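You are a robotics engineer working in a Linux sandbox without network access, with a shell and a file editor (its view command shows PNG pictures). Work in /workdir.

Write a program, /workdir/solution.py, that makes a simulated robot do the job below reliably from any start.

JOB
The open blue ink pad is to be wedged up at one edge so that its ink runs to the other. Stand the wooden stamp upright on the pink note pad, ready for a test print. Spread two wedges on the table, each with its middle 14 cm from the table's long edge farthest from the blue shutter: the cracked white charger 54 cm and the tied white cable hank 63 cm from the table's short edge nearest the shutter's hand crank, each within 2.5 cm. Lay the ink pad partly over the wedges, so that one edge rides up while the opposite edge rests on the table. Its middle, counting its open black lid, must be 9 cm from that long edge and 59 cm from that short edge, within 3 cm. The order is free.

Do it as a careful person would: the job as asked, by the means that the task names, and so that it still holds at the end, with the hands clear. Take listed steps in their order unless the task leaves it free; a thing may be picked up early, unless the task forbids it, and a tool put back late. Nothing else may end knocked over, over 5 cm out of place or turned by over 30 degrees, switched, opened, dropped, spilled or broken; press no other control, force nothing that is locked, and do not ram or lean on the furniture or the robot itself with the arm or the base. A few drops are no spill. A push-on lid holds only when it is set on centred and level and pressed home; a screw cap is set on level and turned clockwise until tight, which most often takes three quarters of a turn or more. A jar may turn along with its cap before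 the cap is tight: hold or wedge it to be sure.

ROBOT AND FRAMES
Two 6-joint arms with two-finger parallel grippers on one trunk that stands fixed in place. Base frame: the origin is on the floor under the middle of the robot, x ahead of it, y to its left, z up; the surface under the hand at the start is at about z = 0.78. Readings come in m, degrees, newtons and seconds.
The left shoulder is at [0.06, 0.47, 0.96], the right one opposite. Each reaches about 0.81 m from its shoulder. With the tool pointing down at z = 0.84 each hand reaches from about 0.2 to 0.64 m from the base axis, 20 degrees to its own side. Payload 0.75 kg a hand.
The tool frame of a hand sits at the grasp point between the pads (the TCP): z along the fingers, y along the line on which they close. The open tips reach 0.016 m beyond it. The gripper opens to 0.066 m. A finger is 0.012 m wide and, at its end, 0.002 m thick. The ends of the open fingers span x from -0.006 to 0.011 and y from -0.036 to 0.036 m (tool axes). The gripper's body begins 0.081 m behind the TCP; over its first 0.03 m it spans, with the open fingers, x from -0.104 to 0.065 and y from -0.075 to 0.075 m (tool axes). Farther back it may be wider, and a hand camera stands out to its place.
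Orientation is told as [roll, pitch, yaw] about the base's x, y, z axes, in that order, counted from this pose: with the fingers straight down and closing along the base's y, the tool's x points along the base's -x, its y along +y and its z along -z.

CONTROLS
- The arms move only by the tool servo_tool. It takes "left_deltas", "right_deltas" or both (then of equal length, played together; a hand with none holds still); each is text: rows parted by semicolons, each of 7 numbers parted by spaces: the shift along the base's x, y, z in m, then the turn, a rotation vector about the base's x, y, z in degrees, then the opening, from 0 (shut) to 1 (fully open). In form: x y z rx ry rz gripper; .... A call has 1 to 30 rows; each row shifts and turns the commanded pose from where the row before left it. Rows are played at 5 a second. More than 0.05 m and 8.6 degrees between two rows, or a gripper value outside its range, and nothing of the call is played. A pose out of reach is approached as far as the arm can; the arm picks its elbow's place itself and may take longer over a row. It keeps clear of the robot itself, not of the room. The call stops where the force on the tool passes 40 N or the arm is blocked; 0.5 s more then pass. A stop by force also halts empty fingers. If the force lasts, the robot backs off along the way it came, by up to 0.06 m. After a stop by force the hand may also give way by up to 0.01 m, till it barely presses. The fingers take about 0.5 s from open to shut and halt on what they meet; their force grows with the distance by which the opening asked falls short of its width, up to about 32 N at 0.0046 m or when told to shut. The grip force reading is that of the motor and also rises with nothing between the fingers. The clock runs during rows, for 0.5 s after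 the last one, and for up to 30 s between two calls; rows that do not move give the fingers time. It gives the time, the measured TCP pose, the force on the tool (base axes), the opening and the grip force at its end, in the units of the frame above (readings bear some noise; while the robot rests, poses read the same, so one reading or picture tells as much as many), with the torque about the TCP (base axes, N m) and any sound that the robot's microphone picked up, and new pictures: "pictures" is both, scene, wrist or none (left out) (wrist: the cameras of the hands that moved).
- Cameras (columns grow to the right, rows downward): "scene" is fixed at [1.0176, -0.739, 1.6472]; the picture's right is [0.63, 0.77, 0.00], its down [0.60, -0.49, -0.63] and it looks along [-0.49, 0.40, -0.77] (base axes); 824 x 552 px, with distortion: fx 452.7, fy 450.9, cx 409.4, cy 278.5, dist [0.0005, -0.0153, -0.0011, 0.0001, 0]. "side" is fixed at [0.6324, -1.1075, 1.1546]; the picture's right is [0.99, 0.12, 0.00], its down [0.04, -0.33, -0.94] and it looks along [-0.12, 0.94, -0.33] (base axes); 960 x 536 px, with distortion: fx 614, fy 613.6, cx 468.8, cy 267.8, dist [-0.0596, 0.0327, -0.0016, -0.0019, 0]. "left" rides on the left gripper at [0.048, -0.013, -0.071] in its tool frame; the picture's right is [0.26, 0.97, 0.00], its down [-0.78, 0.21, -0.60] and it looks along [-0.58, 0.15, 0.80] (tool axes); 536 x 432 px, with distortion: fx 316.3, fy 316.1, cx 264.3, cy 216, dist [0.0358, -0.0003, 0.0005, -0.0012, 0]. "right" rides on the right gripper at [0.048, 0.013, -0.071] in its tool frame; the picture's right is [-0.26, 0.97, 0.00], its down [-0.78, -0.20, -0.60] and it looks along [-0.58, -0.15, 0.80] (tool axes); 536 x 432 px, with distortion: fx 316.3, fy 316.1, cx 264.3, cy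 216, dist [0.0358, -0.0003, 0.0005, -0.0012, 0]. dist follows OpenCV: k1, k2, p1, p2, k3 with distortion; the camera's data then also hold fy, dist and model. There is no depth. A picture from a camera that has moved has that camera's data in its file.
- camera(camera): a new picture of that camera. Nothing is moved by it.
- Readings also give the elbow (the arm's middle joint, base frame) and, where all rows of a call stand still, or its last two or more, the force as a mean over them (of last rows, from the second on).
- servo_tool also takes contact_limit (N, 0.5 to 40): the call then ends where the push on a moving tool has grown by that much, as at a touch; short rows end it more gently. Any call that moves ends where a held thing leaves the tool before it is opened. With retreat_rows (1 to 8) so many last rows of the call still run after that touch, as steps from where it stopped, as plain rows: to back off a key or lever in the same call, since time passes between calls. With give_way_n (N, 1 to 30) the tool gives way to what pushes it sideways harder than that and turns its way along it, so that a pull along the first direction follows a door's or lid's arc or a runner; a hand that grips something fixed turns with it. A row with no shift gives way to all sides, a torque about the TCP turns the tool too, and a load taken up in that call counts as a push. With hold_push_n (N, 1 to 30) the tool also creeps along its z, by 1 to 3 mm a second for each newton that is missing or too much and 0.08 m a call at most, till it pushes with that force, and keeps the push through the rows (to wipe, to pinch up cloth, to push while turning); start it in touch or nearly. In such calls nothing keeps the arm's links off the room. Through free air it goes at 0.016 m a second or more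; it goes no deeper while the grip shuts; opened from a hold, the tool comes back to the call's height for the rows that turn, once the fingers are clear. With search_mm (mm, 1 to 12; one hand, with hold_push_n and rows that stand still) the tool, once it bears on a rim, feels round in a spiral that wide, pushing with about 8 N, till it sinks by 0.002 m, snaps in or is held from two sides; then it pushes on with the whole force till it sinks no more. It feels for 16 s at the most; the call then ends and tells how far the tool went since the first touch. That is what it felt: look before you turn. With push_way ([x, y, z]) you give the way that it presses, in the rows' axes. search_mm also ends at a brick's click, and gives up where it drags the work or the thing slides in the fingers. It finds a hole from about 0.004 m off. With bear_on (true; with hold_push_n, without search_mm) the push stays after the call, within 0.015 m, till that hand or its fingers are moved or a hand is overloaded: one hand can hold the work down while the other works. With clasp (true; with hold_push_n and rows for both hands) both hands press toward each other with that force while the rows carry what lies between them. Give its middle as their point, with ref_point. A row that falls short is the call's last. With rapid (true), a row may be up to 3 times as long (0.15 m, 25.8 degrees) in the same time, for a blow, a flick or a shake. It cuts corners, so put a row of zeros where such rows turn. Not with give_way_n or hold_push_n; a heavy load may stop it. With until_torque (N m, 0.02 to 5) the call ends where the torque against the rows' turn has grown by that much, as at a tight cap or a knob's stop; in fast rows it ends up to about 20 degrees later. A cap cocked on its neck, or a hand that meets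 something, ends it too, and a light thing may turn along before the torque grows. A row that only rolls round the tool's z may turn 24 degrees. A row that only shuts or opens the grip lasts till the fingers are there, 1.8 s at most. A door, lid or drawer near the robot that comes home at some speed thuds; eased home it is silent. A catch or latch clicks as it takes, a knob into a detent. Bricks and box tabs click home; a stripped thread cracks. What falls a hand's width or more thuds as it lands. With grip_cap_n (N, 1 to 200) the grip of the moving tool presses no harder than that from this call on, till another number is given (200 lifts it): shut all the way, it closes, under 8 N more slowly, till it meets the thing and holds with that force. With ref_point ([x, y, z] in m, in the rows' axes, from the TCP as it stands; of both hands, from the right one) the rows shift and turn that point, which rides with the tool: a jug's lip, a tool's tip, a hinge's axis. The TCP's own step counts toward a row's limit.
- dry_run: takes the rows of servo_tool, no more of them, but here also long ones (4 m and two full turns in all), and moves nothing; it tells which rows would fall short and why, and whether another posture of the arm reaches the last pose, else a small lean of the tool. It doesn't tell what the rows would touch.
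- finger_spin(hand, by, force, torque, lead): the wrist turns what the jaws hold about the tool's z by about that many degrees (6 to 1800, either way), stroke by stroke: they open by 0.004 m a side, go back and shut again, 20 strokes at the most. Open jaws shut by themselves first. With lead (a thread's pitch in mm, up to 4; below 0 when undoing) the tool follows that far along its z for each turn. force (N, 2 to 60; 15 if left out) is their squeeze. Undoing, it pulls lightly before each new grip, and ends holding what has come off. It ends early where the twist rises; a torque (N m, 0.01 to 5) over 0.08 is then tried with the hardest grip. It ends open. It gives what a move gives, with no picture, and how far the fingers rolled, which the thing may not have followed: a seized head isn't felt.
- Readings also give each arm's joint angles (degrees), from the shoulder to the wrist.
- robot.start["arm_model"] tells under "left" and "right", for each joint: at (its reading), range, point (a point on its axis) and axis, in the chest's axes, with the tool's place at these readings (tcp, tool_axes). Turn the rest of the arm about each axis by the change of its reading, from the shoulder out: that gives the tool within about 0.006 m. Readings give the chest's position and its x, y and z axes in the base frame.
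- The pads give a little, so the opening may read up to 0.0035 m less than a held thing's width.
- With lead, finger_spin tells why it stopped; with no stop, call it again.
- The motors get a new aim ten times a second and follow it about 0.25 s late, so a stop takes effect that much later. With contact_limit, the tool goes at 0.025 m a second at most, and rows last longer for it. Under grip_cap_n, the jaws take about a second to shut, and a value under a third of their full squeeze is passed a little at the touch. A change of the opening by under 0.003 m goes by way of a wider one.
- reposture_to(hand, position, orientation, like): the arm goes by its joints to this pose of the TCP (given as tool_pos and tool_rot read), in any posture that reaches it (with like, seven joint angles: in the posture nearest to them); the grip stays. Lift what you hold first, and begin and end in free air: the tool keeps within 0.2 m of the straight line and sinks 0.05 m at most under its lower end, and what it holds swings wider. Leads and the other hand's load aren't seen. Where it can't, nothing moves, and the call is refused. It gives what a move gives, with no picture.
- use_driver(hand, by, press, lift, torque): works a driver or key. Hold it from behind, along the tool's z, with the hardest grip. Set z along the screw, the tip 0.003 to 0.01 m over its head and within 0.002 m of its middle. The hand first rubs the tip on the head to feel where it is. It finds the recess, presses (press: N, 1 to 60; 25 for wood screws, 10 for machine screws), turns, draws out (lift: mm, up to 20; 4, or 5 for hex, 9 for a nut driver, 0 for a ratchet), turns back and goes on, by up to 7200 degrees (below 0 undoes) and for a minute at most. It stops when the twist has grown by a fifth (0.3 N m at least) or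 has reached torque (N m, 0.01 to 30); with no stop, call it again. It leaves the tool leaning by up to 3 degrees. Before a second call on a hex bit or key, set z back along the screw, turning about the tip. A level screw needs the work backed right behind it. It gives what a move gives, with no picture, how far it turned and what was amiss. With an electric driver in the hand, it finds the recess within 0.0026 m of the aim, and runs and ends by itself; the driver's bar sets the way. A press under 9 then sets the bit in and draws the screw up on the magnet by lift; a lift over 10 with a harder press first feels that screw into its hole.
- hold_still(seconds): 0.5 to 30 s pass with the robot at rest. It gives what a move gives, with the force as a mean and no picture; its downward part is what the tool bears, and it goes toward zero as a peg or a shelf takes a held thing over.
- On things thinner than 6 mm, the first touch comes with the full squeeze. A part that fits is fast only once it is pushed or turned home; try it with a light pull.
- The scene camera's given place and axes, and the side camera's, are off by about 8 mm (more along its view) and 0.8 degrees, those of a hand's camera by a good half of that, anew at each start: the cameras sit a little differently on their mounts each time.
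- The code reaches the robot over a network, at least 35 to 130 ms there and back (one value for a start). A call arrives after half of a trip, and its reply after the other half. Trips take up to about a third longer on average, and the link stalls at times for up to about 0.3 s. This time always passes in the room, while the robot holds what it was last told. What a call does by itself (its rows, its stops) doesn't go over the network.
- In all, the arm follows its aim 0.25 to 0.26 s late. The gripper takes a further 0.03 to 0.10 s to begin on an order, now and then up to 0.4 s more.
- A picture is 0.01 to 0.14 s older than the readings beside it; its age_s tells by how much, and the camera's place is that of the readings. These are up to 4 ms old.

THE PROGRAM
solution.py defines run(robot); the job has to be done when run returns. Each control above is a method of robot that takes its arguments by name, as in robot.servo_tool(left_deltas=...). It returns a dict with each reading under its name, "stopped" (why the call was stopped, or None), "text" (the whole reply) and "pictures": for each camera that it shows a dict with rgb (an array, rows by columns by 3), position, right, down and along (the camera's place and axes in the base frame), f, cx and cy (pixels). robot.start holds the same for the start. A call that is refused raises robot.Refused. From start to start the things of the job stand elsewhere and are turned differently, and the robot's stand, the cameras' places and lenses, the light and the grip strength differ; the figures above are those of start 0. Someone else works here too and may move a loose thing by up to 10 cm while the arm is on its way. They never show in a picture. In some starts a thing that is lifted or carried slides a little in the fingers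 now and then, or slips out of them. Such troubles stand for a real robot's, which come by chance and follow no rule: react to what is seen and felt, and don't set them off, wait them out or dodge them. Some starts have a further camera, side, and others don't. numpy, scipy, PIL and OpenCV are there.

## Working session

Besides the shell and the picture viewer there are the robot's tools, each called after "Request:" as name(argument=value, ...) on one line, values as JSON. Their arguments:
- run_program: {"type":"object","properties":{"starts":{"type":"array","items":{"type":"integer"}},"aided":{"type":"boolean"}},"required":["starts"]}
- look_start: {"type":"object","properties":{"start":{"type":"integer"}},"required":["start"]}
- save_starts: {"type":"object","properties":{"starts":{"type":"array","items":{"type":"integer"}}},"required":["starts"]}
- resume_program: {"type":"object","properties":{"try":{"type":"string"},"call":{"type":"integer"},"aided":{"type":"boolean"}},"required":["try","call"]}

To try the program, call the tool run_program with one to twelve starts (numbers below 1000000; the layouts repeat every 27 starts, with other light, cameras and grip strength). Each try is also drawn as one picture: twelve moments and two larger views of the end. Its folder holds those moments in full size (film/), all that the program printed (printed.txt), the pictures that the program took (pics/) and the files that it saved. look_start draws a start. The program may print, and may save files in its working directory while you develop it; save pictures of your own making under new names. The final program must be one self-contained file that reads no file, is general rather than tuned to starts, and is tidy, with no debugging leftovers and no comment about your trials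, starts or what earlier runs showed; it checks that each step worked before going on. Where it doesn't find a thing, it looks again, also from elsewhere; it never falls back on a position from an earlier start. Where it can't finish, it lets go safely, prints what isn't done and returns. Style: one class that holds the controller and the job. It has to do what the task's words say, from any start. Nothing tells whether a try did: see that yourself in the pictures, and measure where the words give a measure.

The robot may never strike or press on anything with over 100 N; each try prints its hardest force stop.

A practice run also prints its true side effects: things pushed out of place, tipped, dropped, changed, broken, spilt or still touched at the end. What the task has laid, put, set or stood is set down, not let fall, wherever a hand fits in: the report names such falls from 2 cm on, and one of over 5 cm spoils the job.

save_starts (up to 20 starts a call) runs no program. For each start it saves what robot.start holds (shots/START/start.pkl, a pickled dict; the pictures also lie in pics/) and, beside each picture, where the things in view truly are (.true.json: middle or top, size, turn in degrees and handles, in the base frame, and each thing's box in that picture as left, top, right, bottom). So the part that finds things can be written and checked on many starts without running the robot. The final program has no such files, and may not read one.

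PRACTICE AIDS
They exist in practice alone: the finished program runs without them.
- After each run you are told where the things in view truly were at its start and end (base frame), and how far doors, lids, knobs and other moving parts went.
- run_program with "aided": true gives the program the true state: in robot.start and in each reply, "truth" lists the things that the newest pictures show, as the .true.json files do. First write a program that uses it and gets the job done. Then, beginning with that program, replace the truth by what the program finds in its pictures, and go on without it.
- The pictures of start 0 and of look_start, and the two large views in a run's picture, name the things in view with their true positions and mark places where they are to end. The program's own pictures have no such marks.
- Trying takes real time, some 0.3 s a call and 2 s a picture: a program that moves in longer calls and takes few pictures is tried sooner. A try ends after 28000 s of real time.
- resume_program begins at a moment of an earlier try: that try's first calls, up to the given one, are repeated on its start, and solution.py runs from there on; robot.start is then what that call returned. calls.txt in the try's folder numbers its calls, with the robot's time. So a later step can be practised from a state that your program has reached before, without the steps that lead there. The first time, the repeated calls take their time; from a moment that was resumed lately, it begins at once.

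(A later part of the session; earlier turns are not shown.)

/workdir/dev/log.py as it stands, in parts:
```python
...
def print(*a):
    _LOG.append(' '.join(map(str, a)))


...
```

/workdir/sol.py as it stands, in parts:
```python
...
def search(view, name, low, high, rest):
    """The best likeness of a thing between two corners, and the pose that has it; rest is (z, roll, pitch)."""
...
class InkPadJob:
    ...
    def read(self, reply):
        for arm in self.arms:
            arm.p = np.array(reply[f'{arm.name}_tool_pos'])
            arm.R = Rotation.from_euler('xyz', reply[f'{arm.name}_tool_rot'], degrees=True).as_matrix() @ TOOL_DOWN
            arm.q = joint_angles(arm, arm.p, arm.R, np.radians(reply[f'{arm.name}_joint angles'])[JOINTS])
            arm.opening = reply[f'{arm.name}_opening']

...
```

```bash
cd /workdir && cut -c1-330 runs/030_start5/log.txt | head -70
```

```text
[2 156s] survey pad -181 292 69 r0 p0 y-1 | err -1 2 -0 y-1 tilt0; notes -227 -147 5 r0 p0 y100 | err -1 -0 -0 y-88 tilt0; stamp -228 -144 49 r0 p0 y106 | err -2 2 -0 y-178 tilt0; charger -19 -40 13 r0 p0 y-154 | err -1 -1 -0 y-1 tilt0; hank -249 -20 8 r0 p0 y-174 | err -1 -1 -0 y-179 tilt0 undone ['charger', 'pad']
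[2 156s] drag charger left pull [-48.  36.   0.] [[36.0, 67.0, 38.0, 2.0, 20.0, -2.0], [36.0, 55.0, 57.0, 1.0, 25.0, -2.0]]
[3 169s]     move left [-205.   86.  936.] err [1. 1. 2.] [ 0.2 -0.3 -0.3] q [38. 38. 57. -0. 85.  2.] want [38. 38. 57. -0. 85.  2.] F [5.0, -3.3, 6.9] o 0.0659
[4 170s]   spot hand charger 0.88/0.89 -20 -39 13 r0 p0 y-153 | err -2 -0 -0 y0 tilt0 loc 0.95
[6 178s]     move left [-17. -31. 848.] err [ 1. -1.  3.] [-0.3 -0.1  0.1] q [36. 66. 35.  4. 25. -3.] want [36. 66. 36.  4. 25. -3.] F [3.4, -3.0, 5.2] o 0.0003
  [7] STOP stopped in row 10 (left hand): the force on the tool passed its limit at 40 N (the readings are from after the stop); the commanded pose is now the measured one
[7 181s]     MOVE FAILED left from [36. 66. 35.  4. 25. -3.] via [[36.0, 69.0, 35.0, 4.0, 22.0, -3.0], [36.0, 57.0, 55.0, 3.0, 26.0, -3.0]] at [36.1, 66.7, 0.0, 38.3, 4.3, 21.7, -3.7] off [ 36. -31. -29.] [-5. -7. -0.] F [-25.9, 18.9, 5.4] time_s: 180.8 left_tool_pos: [0.6617, 0.024, 0.8276] left_tool_rot: [-2.1, -53.4, -35.5] l
Looking again, because the left arm stopped: stopped in row 10 (left hand): the force on the tool passed its limit at 40 N (the readings are from after the stop); the commanded pose is now the measured one.
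[7 181s]   let go from 0.0003 F [-25.9, 18.9, 5.4]
  [9] STOP stopped in row 3 (left hand): the force on the tool passed its limit at 40 N (the readings are from after the stop); the commanded pose is now the measured one
[9 184s]     MOVE FAILED left from [36. 67. 38.  4. 22. -4.] via [[36.0, 52.0, 61.0, 7.0, 13.0, -7.0]] at [36.1, 64.3, 0.0, 41.5, 5.4, 20.2, -4.8] off [ 26. -21. -63.] [ 2.  3. -0.] F [-30.1, 21.7, 4.0] time_s: 184.2 left_tool_pos: [0.6594, 0.0253, 0.8372] left_tool_rot: [-2.4, -54.0, -35.5] left_ft_force: [-30.1, 21.7, 4.0] lef
Looking again, because the left arm stopped: stopped in row 3 (left hand): the force on the tool passed its limit at 40 N (the readings are from after the stop); the commanded pose is now the measured one.
[9 184s]   let go from 0.0148 F [-30.1, 21.7, 4.0]
  [11] STOP stopped in row 3 (left hand): the force on the tool passed its limit at 40 N (the readings are from after the stop); the commanded pose is now the measured one
[11 188s]     MOVE FAILED left from [36. 64. 41.  6. 20. -5.] via [[36.0, 51.0, 63.0, 9.0, 12.0, -9.0]] at [36.0, 61.7, 0.0, 44.4, 6.6, 19.2, -5.9] off [ 26. -22. -58.] [ 2.  2. -0.] F [-26.5, 19.6, 2.5] time_s: 187.7 left_tool_pos: [0.6571, 0.0268, 0.8508] left_tool_rot: [-2.6, -54.8, -35.4] left_ft_force: [-26.5, 19.6, 2.5] le
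Looking again, because the left arm stopped: stopped in row 3 (left hand): the force on the tool passed its limit at 40 N (the readings are from after the stop); the commanded pose is now the measured one.
[11 188s]   let go from 0.0300 F [-26.5, 19.6, 2.5]
[16 201s] survey pad -181 292 69 r0 p0 y-1 | err -1 2 -0 y-1 tilt0; charger -20 -39 13 r0 p0 y-153 | err -2 -0 -0 y0 tilt0 undone ['charger', 'pad']
[16 201s] drag charger left pull [-48.  36.   0.] [[36.0, 65.0, 43.0, 4.0, 18.0, -3.0], [36.0, 54.0, 60.0, 3.0, 25.0, -2.0]]
[17 216s]     move left [-205.   86.  936.] err [-1.  1.  3.] [-0.2  0.  -0.1] q [38. 39. 55.  1. 87.  2.] want [38. 39. 55.  1. 87.  2.] F [3.3, -3.9, 7.1] o 0.0659
[18 217s]   spot hand charger 0.89/0.90 -20 -39 13 r0 p0 y-151 | err -2 -0 -0 y2 tilt0 loc 0.95
[20 224s]     move left [-27. -29. 848.] err [ 1. -2.  4.] [-0.1  0.1 -0.1] q [37. 63. 42.  3. 22. -2.] want [36. 63. 43.  3. 21. -2.] F [7.0, -2.6, 5.3] o 0.0000
  [21] STOP stopped in row 2 (left hand): the force on the tool passed its limit at 40 N (the readings are from after the stop); the commanded pose is now the measured one
[21 225s]     MOVE FAILED left from [37. 63. 42.  3. 22. -2.] via [[36.0, 63.0, 43.0, 3.0, 21.0, -2.0]] at [36.5, 62.7, 0.0, 42.5, 3.2, 21.3, -2.4] off [ -5.   1. -46.] [ 2.  3. -0.] F [11.4, -9.6, 0.2] time_s: 225.2 left_tool_pos: [0.6557, 0.0241, 0.8481] left_tool_rot: [-2.1, -53.6, -35.3] left_ft_force: [11.4, -9.6, 0.2] left
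Looking again, because the left arm stopped: stopped in row 2 (left hand): the force on the tool passed its limit at 40 N (the readings are from after the stop); the commanded pose is now the measured one.
[21 225s]   let go from 0.0000 F [11.4, -9.6, 0.2]
  [23] STOP stopped in row 3 (left hand): the force on the tool passed its limit at 40 N (the readings are from after the stop); the commanded pose is now the measured one
[23 228s]     MOVE FAILED left from [37. 63. 43.  3. 21. -2.] via [[36.0, 49.0, 64.0, 5.0, 14.0, -4.0]] at [36.5, 60.1, 0.0, 45.7, 3.5, 20.0, -2.8] off [ 26. -22. -60.] [ 2.  2. -0.] F [-27.6, 20.4, 2.8] time_s: 228.4 left_tool_pos: [0.6527, 0.0263, 0.8593] left_tool_rot: [-2.0, -54.2, -35.5] left_ft_force: [-27.6, 20.4, 2.8] le
Looking again, because the left arm stopped: stopped in row 3 (left hand): the force on the tool passed its limit at 40 N (the readings are from after the stop); the commanded pose is now the measured one.
[23 228s]   let go from 0.0150 F [-27.6, 20.4, 2.8]
[28 242s] survey pad -181 292 69 r0 p0 y-1 | err -1 2 -0 y-1 tilt0; charger -20 -39 13 r0 p0 y-151 | err -2 -0 -0 y2 tilt0 undone ['charger', 'pad']
[28 242s] drag charger left pull [-48.  36.   0.] [[36.0, 65.0, 43.0, 4.0, 19.0, -3.0], [36.0, 54.0, 59.0, 3.0, 25.0, -2.0]]
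[29 258s]     move left [-205.   86.  936.] err [1. 1. 2.] [-0.3 -0.3  0.4] q [38. 39. 55.  1. 87.  3.] want [38. 39. 55.  1. 87.  2.] F [6.0, -5.1, 7.2] o 0.0659
[30 259s]   spot hand charger 0.87/0.89 -20 -39 13 r0 p0 y-151 | err -2 -0 -0 y2 tilt0 loc 0.95
[32 266s]     move left [-27. -29. 848.] err [ 0. -3.  4.] [0.  0.2 0. ] q [37. 63. 41.  3. 22. -2.] want [36. 63. 43.  3. 21. -2.] F [7.2, -5.0, 5.0] o 0.0004
  [33] STOP stopped in row 2 (left hand): the force on the tool passed its limit at 40 N (the readings are from after the stop); the commanded pose is now the measured one
[33 267s]     MOVE FAILED left from [37. 63. 41.  3. 22. -2.] via [[36.0, 63.0, 43.0, 3.0, 21.0, -2.0]] at [36.4, 62.1, 0.0, 43.8, 3.5, 20.7, -2.3] off [ -6.   3. -48.] [ 2.  3. -0.] F [-12.6, 9.3, 1.5] time_s: 267.2 left_tool_pos: [0.6544, 0.026, 0.8462] left_tool_rot: [-2.5, -53.4, -34.8] left_ft_force: [-12.6, 9.3, 1.5] left_
Looking again, because the left arm stopped: stopped in row 2 (left hand): the force on the tool passed its limit at 40 N (the readings are from after the stop); the commanded pose is now the measured one.
[33 267s]   let go from 0.0004 F [-12.6, 9.3, 1.5]
[38 281s] survey pad -181 292 69 r0 p0 y-1 | err -1 2 -0 y-1 tilt0; charger -20 -39 13 r0 p0 y-151 | err -2 -0 -0 y2 tilt0 undone ['charger', 'pad']
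[38 281s] drag charger left pull [-48.  36.   0.] [[36.0, 65.0, 43.0, 4.0, 19.0, -3.0], [36.0, 54.0, 59.0, 3.0, 25.0, -2.0]]
[39 295s]     move left [-205.   86.  936.] err [ 3. -0.  4.] [-0.2 -0.3  0.1] q [38. 40. 53.  1. 88.  2.] want [38. 39. 55.  1. 87.  2.] F [5.7, -4.6, 7.8] o 0.0657
[40 296s]   spot hand charger 0.88/0.90 -19 -39 13 r0 p0 y-151 | err -1 -0 -0 y2 tilt0 loc 0.95
[42 302s]     move left [-27. -29. 848.] err [-0. -0.  2.] [-0.1  0.1  0.2] q [37. 62. 43.  3. 21. -2.] want [36. 63. 43.  3. 21. -2.] F [7.7, -5.1, 5.0] o 0.0000
[43 308s]     move left [-72.   6. 817.] err [ 0.  0. -1.] [-0.  -0.2 -0.3] q [36. 54. 60.  4. 24. -3.] want [36. 54. 60.  3. 24. -2.] F [20.2, -13.9, -9.6] o 0.0000
[44 310s]     move left [-72.   6. 864.] err [-1.  0. -1.] [ 0.2  0.2 -0.2] q [36. 50. 59.  3. 30. -2.] want [36. 50. 58.  2. 29. -1.] F [-1.6, 2.4, -9.7] o 0.0000
[46 316s]     move left [-205.   86.  936.] err [-1. -0. -0.] [ 0.  -0.1 -0. ] q [38. 39. 55.  1. 87.  2.] want [38. 39. 55.  1. 87.  2.] F [20.2, -16.5, -0.1] o 0.0661
[47 316s]   spot hand charger 0.87/0.88 -21 -38 13 r0 p0 y-152 | err -2 -0 -0 y1 tilt0 loc 0.95
[48 319s]     move left [-205.   86.  936.] err [-0.  1. -0.] [ 0.  -0.1  0. ] q [38. 39. 55.  1. 87.  2.] want [38. 39. 55.  1. 87.  2.] F [-4.7, 2.8, 2.5] o 0.0661
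[49 320s]   spot hand charger 0.87/0.88 -21 -38 13 r0 p0 y-152 | err -2 -0 -0 y1 tilt0 loc 0.95
[51 326s] survey pad -181 292 69 r0 p0 y-1 | err -1 2 -0 y-1 tilt0; charger -21 -38 13 r0 p0 y-152 | err -2 -0 -0 y1 tilt0 undone ['charger', 'pad']
[51 326s] drag charger left pull [-48.  36.   0.] [[36.0, 68.0, 38.0, 4.0, 21.0, -3.0], [36.0, 55.0, 56.0, 3.0, 26.0, -3.0]]
[52 342s]     move left [-205.   86.  936.] err [ 2. -0.  3.] [ 0.1 -0.3  0.3] q [38. 40. 53.  1. 88.  3.] want [38. 39. 55.  1. 87.  2.] F [4.3, -3.4, 6.8] o 0.0661
[53 342s]   spot hand charger 0.89/0.90 -21 -38 13 r0 p0 y-152 | err -2 0 -0 y1 tilt0 loc 0.95
[55 350s]     move left [-19. -29. 848.] err [-1. -2.  1.] [ 0.  -0.   0.1] q [36. 65. 38.  3. 24. -2.] want [36. 65. 38.  4. 23. -3.] F [8.2, -4.8, 4.7] o 0.0000
[56 351s]     move left [-19. -29. 848.] err [ 0.  1. -2.] [ 0.1  0.2 -0.1] q [36. 65. 38.  4. 24. -3.] want [36. 65. 38.  4. 23. -3.] F [-19.4, 12.3, 4.1] o 0.0000
[57 357s]     move left [-64.   5. 817.] err [-0.  1.  3.] [-0.3 -0.4 -0.1] q [36. 55. 57.  4. 25. -3.] want [36. 56. 56.  3. 26. -3.] F [24.0, -17.7, -9.3] o 0.0000
[58 359s]     move left [-64.   5. 864.] err [-2. -1. -2.] [0.3 0.1 0.1] q [36. 52. 56.  2. 31. -1.] want [36. 52. 55.  3. 31. -2.] F [-2.9, 1.8, -10.1] o 0.0000
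[60 364s]     move left [-205.   86.  936.] err [ 1.  0. -3.] [-0.3 -0.2  0. ] q [38. 39. 55.  1. 86.  2.] want [38. 39. 55.  1. 87.  2.] F [23.9, -18.0, 0.2] o 0.0659
[61 365s]   spot hand charger 0.87/0.89 -24 -35 13 r0 p0 y-152 | err -2 0 -0 y1 tilt0 loc 0.95
[62 368s]     move left [-205.   86.  936.] err [-1.  1. -0.] [0.3 0.2 0. ] q [38. 39. 55.  1. 87.  3.] want [38. 39. 54.  1. 87.  2.] F [-20.0, 16.3, -4.3] o 0.0659
[63 369s]   spot hand charger 0.87/0.89 -24 -35 13 r0 p0 y-152 | err -2 0 -0 y1 tilt0 loc 0.95
[65 375s] survey pad -181 292 69 r0 p0 y-1 | err -1 2 -0 y-1 tilt0; charger -24 -35 13 r0 p0 y-152 | err -2 0 -0 y1 tilt0 undone ['charger', 'pad']
[65 375s] drag charger left pull [-48.  36.   0.] [[36.0, 66.0, 41.0, 5.0, 19.0, -4.0], [36.0, 54.0, 59.0, 3.0, 25.0, -3.0]]
[66 398s]     move left [-205.   86.  936.] err [1. 2. 1.] [-0.1 -0.4 -0.1] q [38. 39. 55.  1. 87.  2.] want [38. 39. 55.  1. 87.  2.] F [2.1, -2.2, 7.0] o 0.0659
[67 399s]   spot hand charger 0.87/0.88 -25 -35 13 r0 p0 y-152 | err -3 0 -0 y1 tilt0 loc 0.95
[69 405s]     move left [-22. -26. 848.] err [-1. -0.  4.] [ 0.   0.3 -0.3] q [36. 63. 41.  5. 23. -4.] want [36. 63. 42.  4. 22. -3.] F [3.7, -2.2, 5.1] o 0.0001
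[70 411s]     move left [-68.   8. 817.] err [ 0. -1. -1.] [-0.1 -0.2  0.2] q [36. 55. 59.  3. 24. -2.] want [36. 55. 59.  4. 25. -3.] F [24.1, -16.7, -8.8] o 0.0001
[71 413s]     move left [-68.   8. 864.] err [-2.  1. -1.] [0.  0.  0.2] q [36. 50. 58.  3. 29. -2.] want [36. 51. 57.  3. 30. -2.] F [-0.7, -1.1, -9.6] o 0.0001
[73 418s]     move left [-204.   87.  936.] err [ 0.  1. -1.] [-0.1 -0.4 -0.4] q [38. 39. 55.  1. 86.  2.] want [38. 39. 55.  1. 87.  2.] F [25.0, -17.7, 1.1] o 0.0657
```

View /workdir/runs/030_start5/film.png

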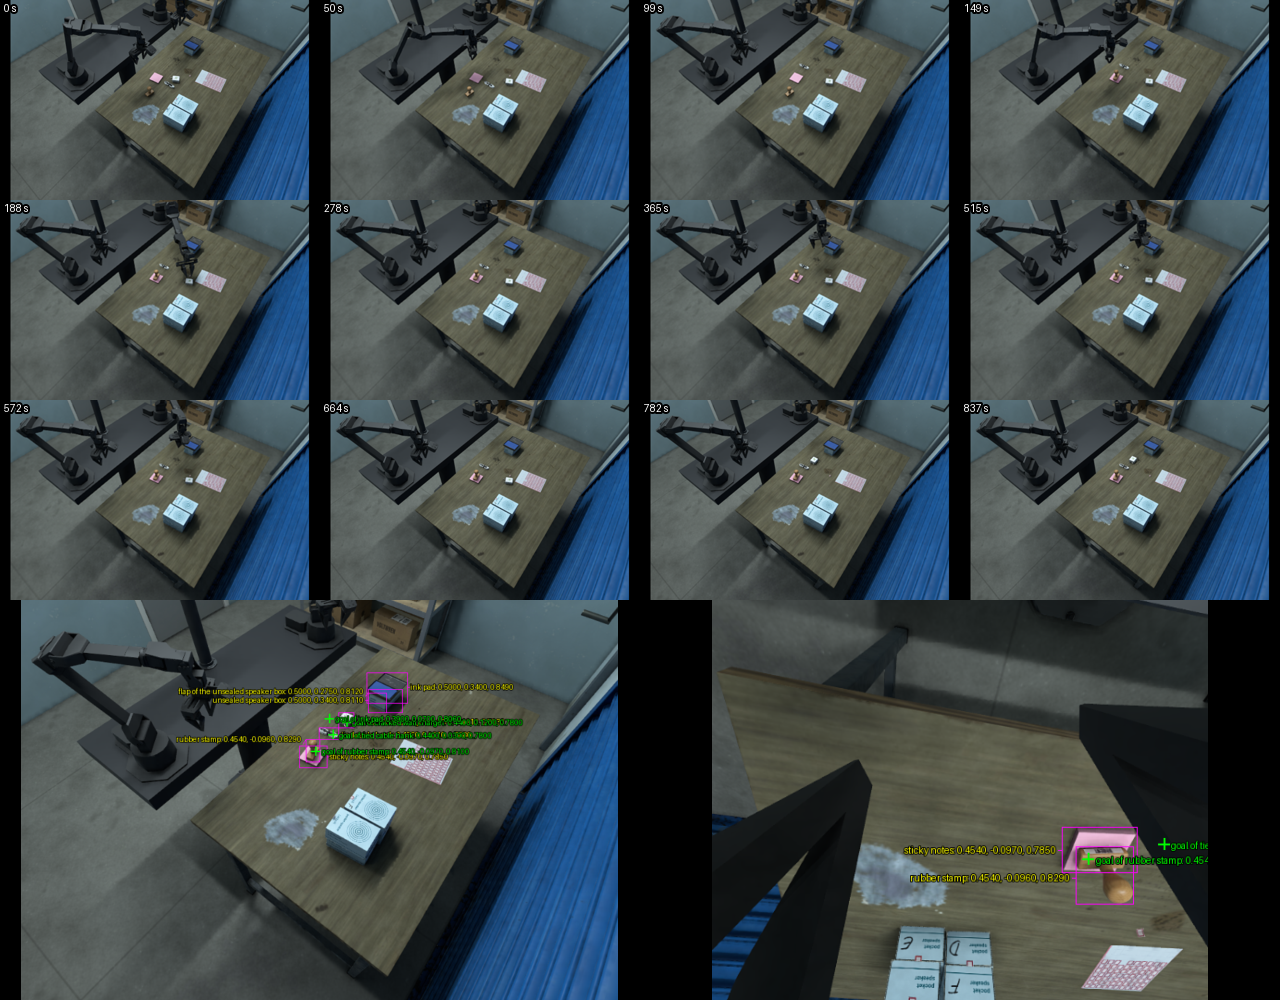

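```bash
cd /workdir && grep -v "^Looking\|  move \|survey\|STOP\|let go" runs/030_start5/log.txt | cut -c1-190 | sed -n 20,75p
```

```text
[63 369s]   spot hand charger 0.87/0.89 -24 -35 13 r0 p0 y-152 | err -2 0 -0 y1 tilt0 loc 0.95
[65 375s] drag charger left pull [-48.  36.   0.] [[36.0, 66.0, 41.0, 5.0, 19.0, -4.0], [36.0, 54.0, 59.0, 3.0, 25.0, -3.0]]
[67 399s]   spot hand charger 0.87/0.88 -25 -35 13 r0 p0 y-152 | err -3 0 -0 y1 tilt0 loc 0.95
[74 419s]   spot hand charger 0.89/0.90 -25 -35 13 r0 p0 y-152 | err -2 -1 -0 y1 tilt0 loc 0.95
[76 423s]   spot hand charger 0.89/0.90 -25 -34 13 r0 p0 y-153 | err -2 -0 -0 y-0 tilt0 loc 0.95
[78 429s] drag charger left pull [-48.  36.   0.] [[36.0, 66.0, 42.0, 5.0, 19.0, -4.0], [36.0, 54.0, 59.0, 3.0, 25.0, -3.0]]
[80 454s]   spot hand charger 0.88/0.89 -25 -35 13 r0 p0 y-153 | err -2 -1 -0 y0 tilt0 loc 0.95
[88 476s]   spot hand charger 0.89/0.91 -27 -33 13 r0 p0 y-153 | err -2 -1 -0 y0 tilt0 loc 0.95
[90 480s]   spot hand charger 0.88/0.89 -27 -33 13 r0 p0 y-153 | err -2 -1 -0 y0 tilt0 loc 0.95
[92 486s] drag charger left pull [-48.  36.   0.] [[36.0, 67.0, 36.0, 3.0, 28.0, -2.0], [36.0, 56.0, 54.0, 3.0, 33.0, -2.0]]
[94 512s]   spot hand charger 0.88/0.90 -27 -32 13 r0 p0 y-153 | err -2 -0 -0 y0 tilt0 loc 0.95
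[98 523s]     MOVE FAILED left from [36. 65. 35.  3. 30. -2.] via [[36.0, 68.0, 36.0, 3.0, 27.0, -2.0], [36.0, 56.0, 54.0, 3.0, 32.0, -2.0]] at [36.0, 65.1, 0.0, 38.9, 3.2, 28.0, -2.4] off [
[100 526s]     MOVE FAILED left from [36. 65. 39.  3. 28. -2.] via [[36.0, 51.0, 60.0, 4.0, 21.0, -4.0]] at [36.0, 63.0, 0.0, 41.2, 3.3, 27.1, -2.6] off [ 24. -21. -63.] [ 2.  2. -0.] F [-29
[102 529s]     MOVE FAILED left from [36. 63. 41.  3. 27. -3.] via [[36.0, 50.0, 61.0, 4.0, 20.0, -4.0]] at [35.9, 60.5, 0.0, 44.5, 4.0, 25.9, -3.3] off [ 23. -20. -65.] [ 2.  3. -0.] F [-28
[107 543s] drag charger left pull [-48.  36.   0.] [[36.0, 67.0, 36.0, 3.0, 27.0, -2.0], [36.0, 55.0, 54.0, 3.0, 33.0, -2.0]]
[109 568s]   spot hand charger 0.88/0.89 -26 -31 13 r0 p0 y-153 | err -2 -0 -0 y0 tilt0 loc 0.95
[112 577s]     MOVE FAILED left from [36. 65. 35.  4. 31. -3.] via [[36.0, 65.0, 36.0, 3.0, 30.0, -2.0]] at [36.0, 64.7, 0.0, 36.1, 3.0, 29.9, -2.3] off [ -5.   2. -47.] [ 2.  3. -0.] F [-7.
[114 580s]     MOVE FAILED left from [36. 65. 36.  3. 30. -2.] via [[36.0, 50.0, 58.0, 4.0, 22.0, -3.0]] at [36.0, 62.9, 0.0, 38.1, 3.2, 29.6, -2.6] off [ 25. -22. -66.] [ 2.  3. -0.] F [-29
[116 583s]     MOVE FAILED left from [36. 63. 38.  3. 30. -3.] via [[36.0, 49.0, 59.0, 4.0, 22.0, -4.0]] at [36.0, 61.3, 0.0, 40.3, 3.5, 28.7, -2.7] off [ 25. -22. -67.] [ 2.  3. -0.] F [-30
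[118 587s]     MOVE FAILED left from [36. 61. 40.  4. 29. -3.] via [[36.0, 48.0, 60.0, 5.0, 22.0, -4.0]] at [36.0, 58.8, 0.0, 43.4, 4.1, 27.8, -3.2] off [ 24. -21. -64.] [ 2.  3. -0.] F [-29
[123 599s] drag charger left pull [-48.  36.   0.] [[36.0, 67.0, 36.0, 3.0, 28.0, -2.0], [36.0, 56.0, 54.0, 3.0, 33.0, -2.0]]
[125 632s]   spot hand charger 0.88/0.90 -26 -31 13 r0 p0 y-153 | err -2 0 -0 y0 tilt0 loc 0.95
[128 640s]     MOVE FAILED left from [36. 66. 33.  3. 32. -2.] via [[36.0, 65.0, 36.0, 3.0, 30.0, -2.0]] at [35.9, 65.0, 0.0, 35.3, 3.0, 30.2, -2.4] off [ -4.   1. -46.] [ 2.  3. -0.] F [-5.
[130 643s]     MOVE FAILED left from [36. 65. 35.  3. 30. -2.] via [[36.0, 50.0, 58.0, 4.0, 22.0, -4.0]] at [35.9, 62.6, 0.0, 38.5, 3.2, 29.6, -2.7] off [ 24. -21. -67.] [ 2.  3. -0.] F [-28
[132 647s]     MOVE FAILED left from [36. 63. 38.  3. 30. -3.] via [[36.0, 49.0, 59.0, 4.0, 22.0, -4.0]] at [35.7, 60.4, 0.0, 41.0, 4.0, 28.6, -3.4] off [ 26. -21. -62.] [ 1.  2. -0.] F [-29
[134 650s]     MOVE FAILED left from [36. 61. 41.  4. 29. -3.] via [[36.0, 47.0, 61.0, 5.0, 22.0, -5.0]] at [35.7, 57.3, 0.0, 44.2, 4.2, 27.7, -3.6] off [ 25. -22. -56.] [ 2.  2. -0.] F [-27
[139 664s] drag charger left pull [-48.  36.   0.] [[36.0, 67.0, 36.0, 3.0, 27.0, -2.0], [36.0, 56.0, 54.0, 3.0, 33.0, -2.0]]
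[141 696s]   spot hand charger 0.89/0.90 -26 -31 13 r0 p0 y-152 | err -2 0 -0 y1 tilt0 loc 0.95
[148 718s]   spot hand charger 0.89/0.91 -54 -12 13 r0 p0 y-158 | err -3 0 -0 y-0 tilt0 loc 0.94
[154 738s]   spot hand charger 0.91/0.92 -53 -12 13 r0 p0 y-158 | err -2 0 -0 y0 tilt0 loc 0.94
[154 738s] pick charger left skew 13 lean 39 roll 0 [ 32.  66.  36.  22.  44. -33.]
[156 745s]   spot hand charger 0.77/0.79 -52 -13 13 r0 p0 y-157 | err -1 -1 -0 y1 tilt0 loc 0.84
[158 751s]   descend empty x1 from [-13.  18.  24.] err [-1. -0.  1.] [ 0.2 -0.   0. ] F [-30.2, 19.8, 4.1]
[160 754s]   held 0.0514
[162 761s] put charger -234 71 13 r0 p0 y-84 
[164 765s]   descend charger x1 from [-1. -1. 13.] err [1. 1. 5.] [-0.2 -0.2 -0.1] F [0.1, -2.9, 7.1]
[169 776s]   spot hand charger 0.84/0.84 -223 69 13 r0 p0 y-87 | err -2 -1 -0 y1 tilt0 loc 0.94
[175 798s]   spot hand charger 0.85/0.85 -223 69 13 r0 p0 y-87 | err -2 -1 -0 y1 tilt0 loc 0.94
[175 798s] pick charger left skew 0 lean 0 roll 0 [ 41.  46.  70.   1.  65. -46.]
[177 804s]   spot hand charger 0.74/0.76 -223 70 13 r0 p0 y-87 | err -2 -0 -0 y1 tilt0 loc 0.90
[180 811s]   descend empty x1 from [ 0. -1. 35.] err [ 1. -0.  1.] [-0.3  0.1 -0.1] F [4.2, -5.1, 5.9]
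[182 815s]   held 0.0453
[184 817s] put charger -234 71 13 r0 p0 y-84 
[186 822s]   descend charger x1 from [ 1. -1. 17.] err [1. 0. 3.] [-0.3  0.   0.2] F [1.4, -1.8, 9.6]
[191 831s]   spot hand charger 0.86/0.86 -235 70 13 r0 p0 y-84 | err -2 -1 -0 y1 tilt0 loc 0.94
Not done: pad.
cpu 255 s, robot 837 s, calls 192
SCORE charger 7,1 z13 t0 y-85 | hank -8,1 z8 t0 y5 | stamp 0,1 z49 t0 y-76 | pad 110,270 z69 t0 y0
```

```bash
cd /workdir && grep -c STOP runs/0[12]*/log.txt | awk -F: '$2>0' | tr '\n' ' '; echo; ls runs/0[12]*/log.txt | wc -l; grep -h "MOVE FAILED" runs/01[5-9]*/log.txt runs/02*/log.txt | cut -c1-230 | tail -30
```

```text
runs/017_start22/log.txt:1 runs/019_start18/log.txt:2 runs/020_start18/log.txt:3 runs/023_start1/log.txt:1 runs/023_start2/log.txt:1 runs/024_start12/log.txt:1 runs/024_start13/log.txt:4 runs/024_start14/log.txt:1 runs/024_start3/log.txt:3 runs/025_start13/log.txt:2 runs/025_start14/log.txt:1 
59
```

```bash
cd /workdir && for r in 017_start22 019_start18 023_start1 023_start2 024_start12 024_start13 024_start14 024_start3 025_start13 025_start14; do echo == $r; grep -B2 -A0 STOP runs/$r/log.txt | cut -c1-175 | head -8; done
```

```text
== 017_start22
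[34 93s]   spot hand hank 0.77/0.79 -116 -76 8 r0 p0 y179 | err 1 -0 -0 y179 tilt0 loc 0.88
[40 104s]   held 0.0185
  [41] STOP stopped in row 2 (right hand): the held thing left the tool; the commanded pose is now the measured one
== 019_start18
[125 286s]     move right [-246.   49.  848.] err [ -1.  -4. -15.] [-1.8  0.4 -0. ] q [ 58.  45.  65. -10.  63. -33.] want [ 58.  44.  65. -10.  63. -33.] F [-1.2, -1.3, -9.2]
[125 286s]   held 0.0021
  [126] STOP stopped in row 7 (right hand): the held thing left the tool; the commanded pose is now the measured one
--
[140 317s]   descend empty x1 from [-6. -2. 22.] err [-1. -1.  3.] [ 0.1 -0.4 -0.6] F [-7.4, -9.7, 8.9]
[143 321s]   held 0.0034
  [144] STOP stopped in row 2 (right hand): the held thing left the tool; the commanded pose is now the measured one
== 023_start1
[130 336s]   spot hand pad 0.51/0.78 -179 238 69 r0 p0 y-1 | err 1 0 -0 y-1 tilt0 loc 0.90
[134 343s]   descend empty x1 from [-0.  0. 22.] err [ 1. -2.  3.] [-0.1 -0.3 -0.1] F [11.6, -3.3, 12.7]
  [137] STOP stopped in row 5 (left hand): the held thing left the tool; the commanded pose is now the measured one
== 023_start2
[201 532s]     move right [-233.   12.  851.] err [  2. -54.   9.] [ -3.5   2.5 -48.6] q [ 46.  65.  23.   3. 101.  -2.] want [ 51.  60.  31.   1.  91. -46.] F [-4.2, -5.2, 1.
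[202 533s] put pad -291 24 23 r0 p16 y-174 
  [203] STOP stopped in row 19 (right hand): the force on the tool passed its limit at 40 N (the readings are from after the stop); the commanded pose is now the measured one
== 024_start12
[48 144s]   descend empty x1 from [ 9. -6. 32.] err [-0.  0. -3.] [ 0.1  0.3 -0.2] F [22.6, -16.3, -3.0]
[50 147s]   held 0.0450
  [51] STOP stopped in row 8 (left hand): the held thing left the tool; the commanded pose is now the measured one
== 024_start13
[36 100s]   descend empty x2 from [-4.  3. 33.] err [-2.  1. -1.] [ 0.5  0.1 -0.6] F [-17.1, 23.5, 1.6]
[38 103s]   held 0.0461
  [39] STOP stopped in row 23 (left hand): the held thing left the tool; the commanded pose is now the measured one
--
[150 367s] pick pad left skew 0 lean 17 roll -6 [ 48.  40.  77.  -9.  76. 168.]
[152 377s]   spot hand pad 0.40/0.72 -179 160 33 r16 p-6 y28 | err 6 15 -19 y4 tilt31 loc 0.91
  [157] STOP stopped in row 8 (left hand): the force on the tool passed its limit at 40 N (the readings are from after the stop); the commanded pose is now the measured one
--
== 024_start14
[128 303s] pick pad left skew 0 lean 22 roll 11 [ 46.  35.  82.  -7.  84. 126.]
[130 312s]   spot hand pad 0.26/0.59 -165 121 41 r18 p11 y-6 | err 21 8 -20 y-1 tilt24 loc 0.95
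  [135] STOP stopped in row 5 (left hand): the force on the tool passed its limit at 40 N (the readings are from after the stop); the commanded pose is now the measured one
== 024_start3
[161 394s]   descend empty x1 from [-3. -1. 36.] err [-1.  2. -1.] [ 0.4  0.1 -0.1] F [-2.0, 3.2, 4.5]
[163 398s]   held 0.0175
  [164] STOP stopped in row 8 (left hand): the held thing left the tool; the commanded pose is now the measured one
--
[248 614s]   spot hand pad 0.40/0.69 -219 205 4 r12 p-1 y-3 | err 1 -6 -39 y-2 tilt30 loc 0.76
[250 619s]     move left [-165.  211.  819.] err [ 5. -6. 20.] [-1.1 -2.2 -0.5] q [ 29.  22. 106. -11.  57. -59.] want [ 29.  24. 106. -11.  56. -59.] F [-0.7, -2.7, 33.6] o 0
  [251] STOP stopped in row 2 (left hand): the force on the tool passed its limit at 43 N (the readings are from after the stop); the commanded pose is now the measured one
--
== 025_start13
[13 36s]   descend empty x1 from [-11.  -1.  32.] err [-1.  1. -0.] [ 0.   0.  -0.3] F [-15.9, -15.6, 2.7]
[15 40s]   held 0.0466
  [16] STOP stopped in row 8 (right hand): the held thing left the tool; the commanded pose is now the measured one
--
[34 93s]   descend empty x1 from [-12.  -4.  32.] err [-1. -1. -1.] [ 0.5  0.4 -0.1] F [-15.2, -15.1, 3.3]
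[36 96s]   held 0.0463
  [37] STOP stopped in row 11 (right hand): the held thing left the tool; the commanded pose is now the measured one
== 025_start14
[115 286s]     move left [-256.  216.  824.] err [ 3. -1. 17.] [-0.8 -1.4 -0. ] q [ 37.  10. 123.   1.  46. -55.] want [ 37.  13. 123.   1.  45. -56.] F [2.3, -3.0, 6.4] o 0.0
[116 287s] put pad -310 200 8 r0 p0 y0 
  [119] STOP stopped in row 3 (left hand): the force on the tool passed its limit at 40 N (the readings are from after the stop); the commanded pose is now the measured one
```

```bash
cd /workdir && python3 - <<'E'
import re,glob,numpy as np
# force after descents vs elbow angle at picks
out=[]
for f in sorted(glob.glob('runs/0[12]*/log.txt')):
    L=open(f).read().split('\n'); q=None
    for l in L:
        m=re.search(r'pick (\w+) (\w+) skew.*lean (\d+).*\[(.*)\]',l)
        if m: q=[float(x) for x in m.group(4).split()]; nm=m.group(1)
        m=re.search(r'descend empty.* F \[(.*)\]',l)
        if m and q is not None:
            F=np.array(eval(m.group(1))); out.append((q[2],np.linalg.norm(F),f[5:16],nm)); q=None
out.sort()
for o in out[:45]: print('%.0f %.0f %s %s'%o, end=' | ')
E
```

```text
36 7 025_start19 pad | 37 37 025_start14 pad | 40 29 023_start2/ pad | 42 24 023_start7/ hank | 42 29 020_start1/ hank | 42 32 020_start18 charger | 43 10 025_start3/ charger | 43 30 029_start18 charger | 43 31 019_start18 charger | 43 31 028_start18 charger | 43 31 020_start18 charger | 44 29 018_start5/ hank | 44 30 023_start2/ hank | 44 31 024_start3/ charger | 45 26 021_start8/ charger | 45 28 023_start8/ charger | 45 30 021_start2/ hank | 47 10 023_start2/ pad | 48 11 024_start19 hank | 48 25 025_start19 hank | 48 26 021_start7/ hank | 48 30 020_start18 charger | 49 6 023_start2/ charger | 49 8 021_start2/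 charger | 49 23 018_start15 hank | 49 26 025_start12 charger | 49 31 024_start19 charger | 50 26 021_start1/ hank | 50 28 023_start1/ hank | 50 29 024_start13 charger | 50 32 024_start13 hank | 50 32 025_start13 hank | 50 33 029_start9/ hank | 51 20 024_start12 charger | 51 27 023_start2/ pad | 52 26 024_start10 charger | 52 28 023_start2/ pad | 53 26 024_start14 pad | 54 25 021_start8/ hank | 55 6 024_start10 hank | 55 25 023_start2/ hank | 55 26 029_start9/ charger | 55 28 023_start8/ hank | 56 7 018_start15 stamp | 56 22 019_start5/ hank | 
```

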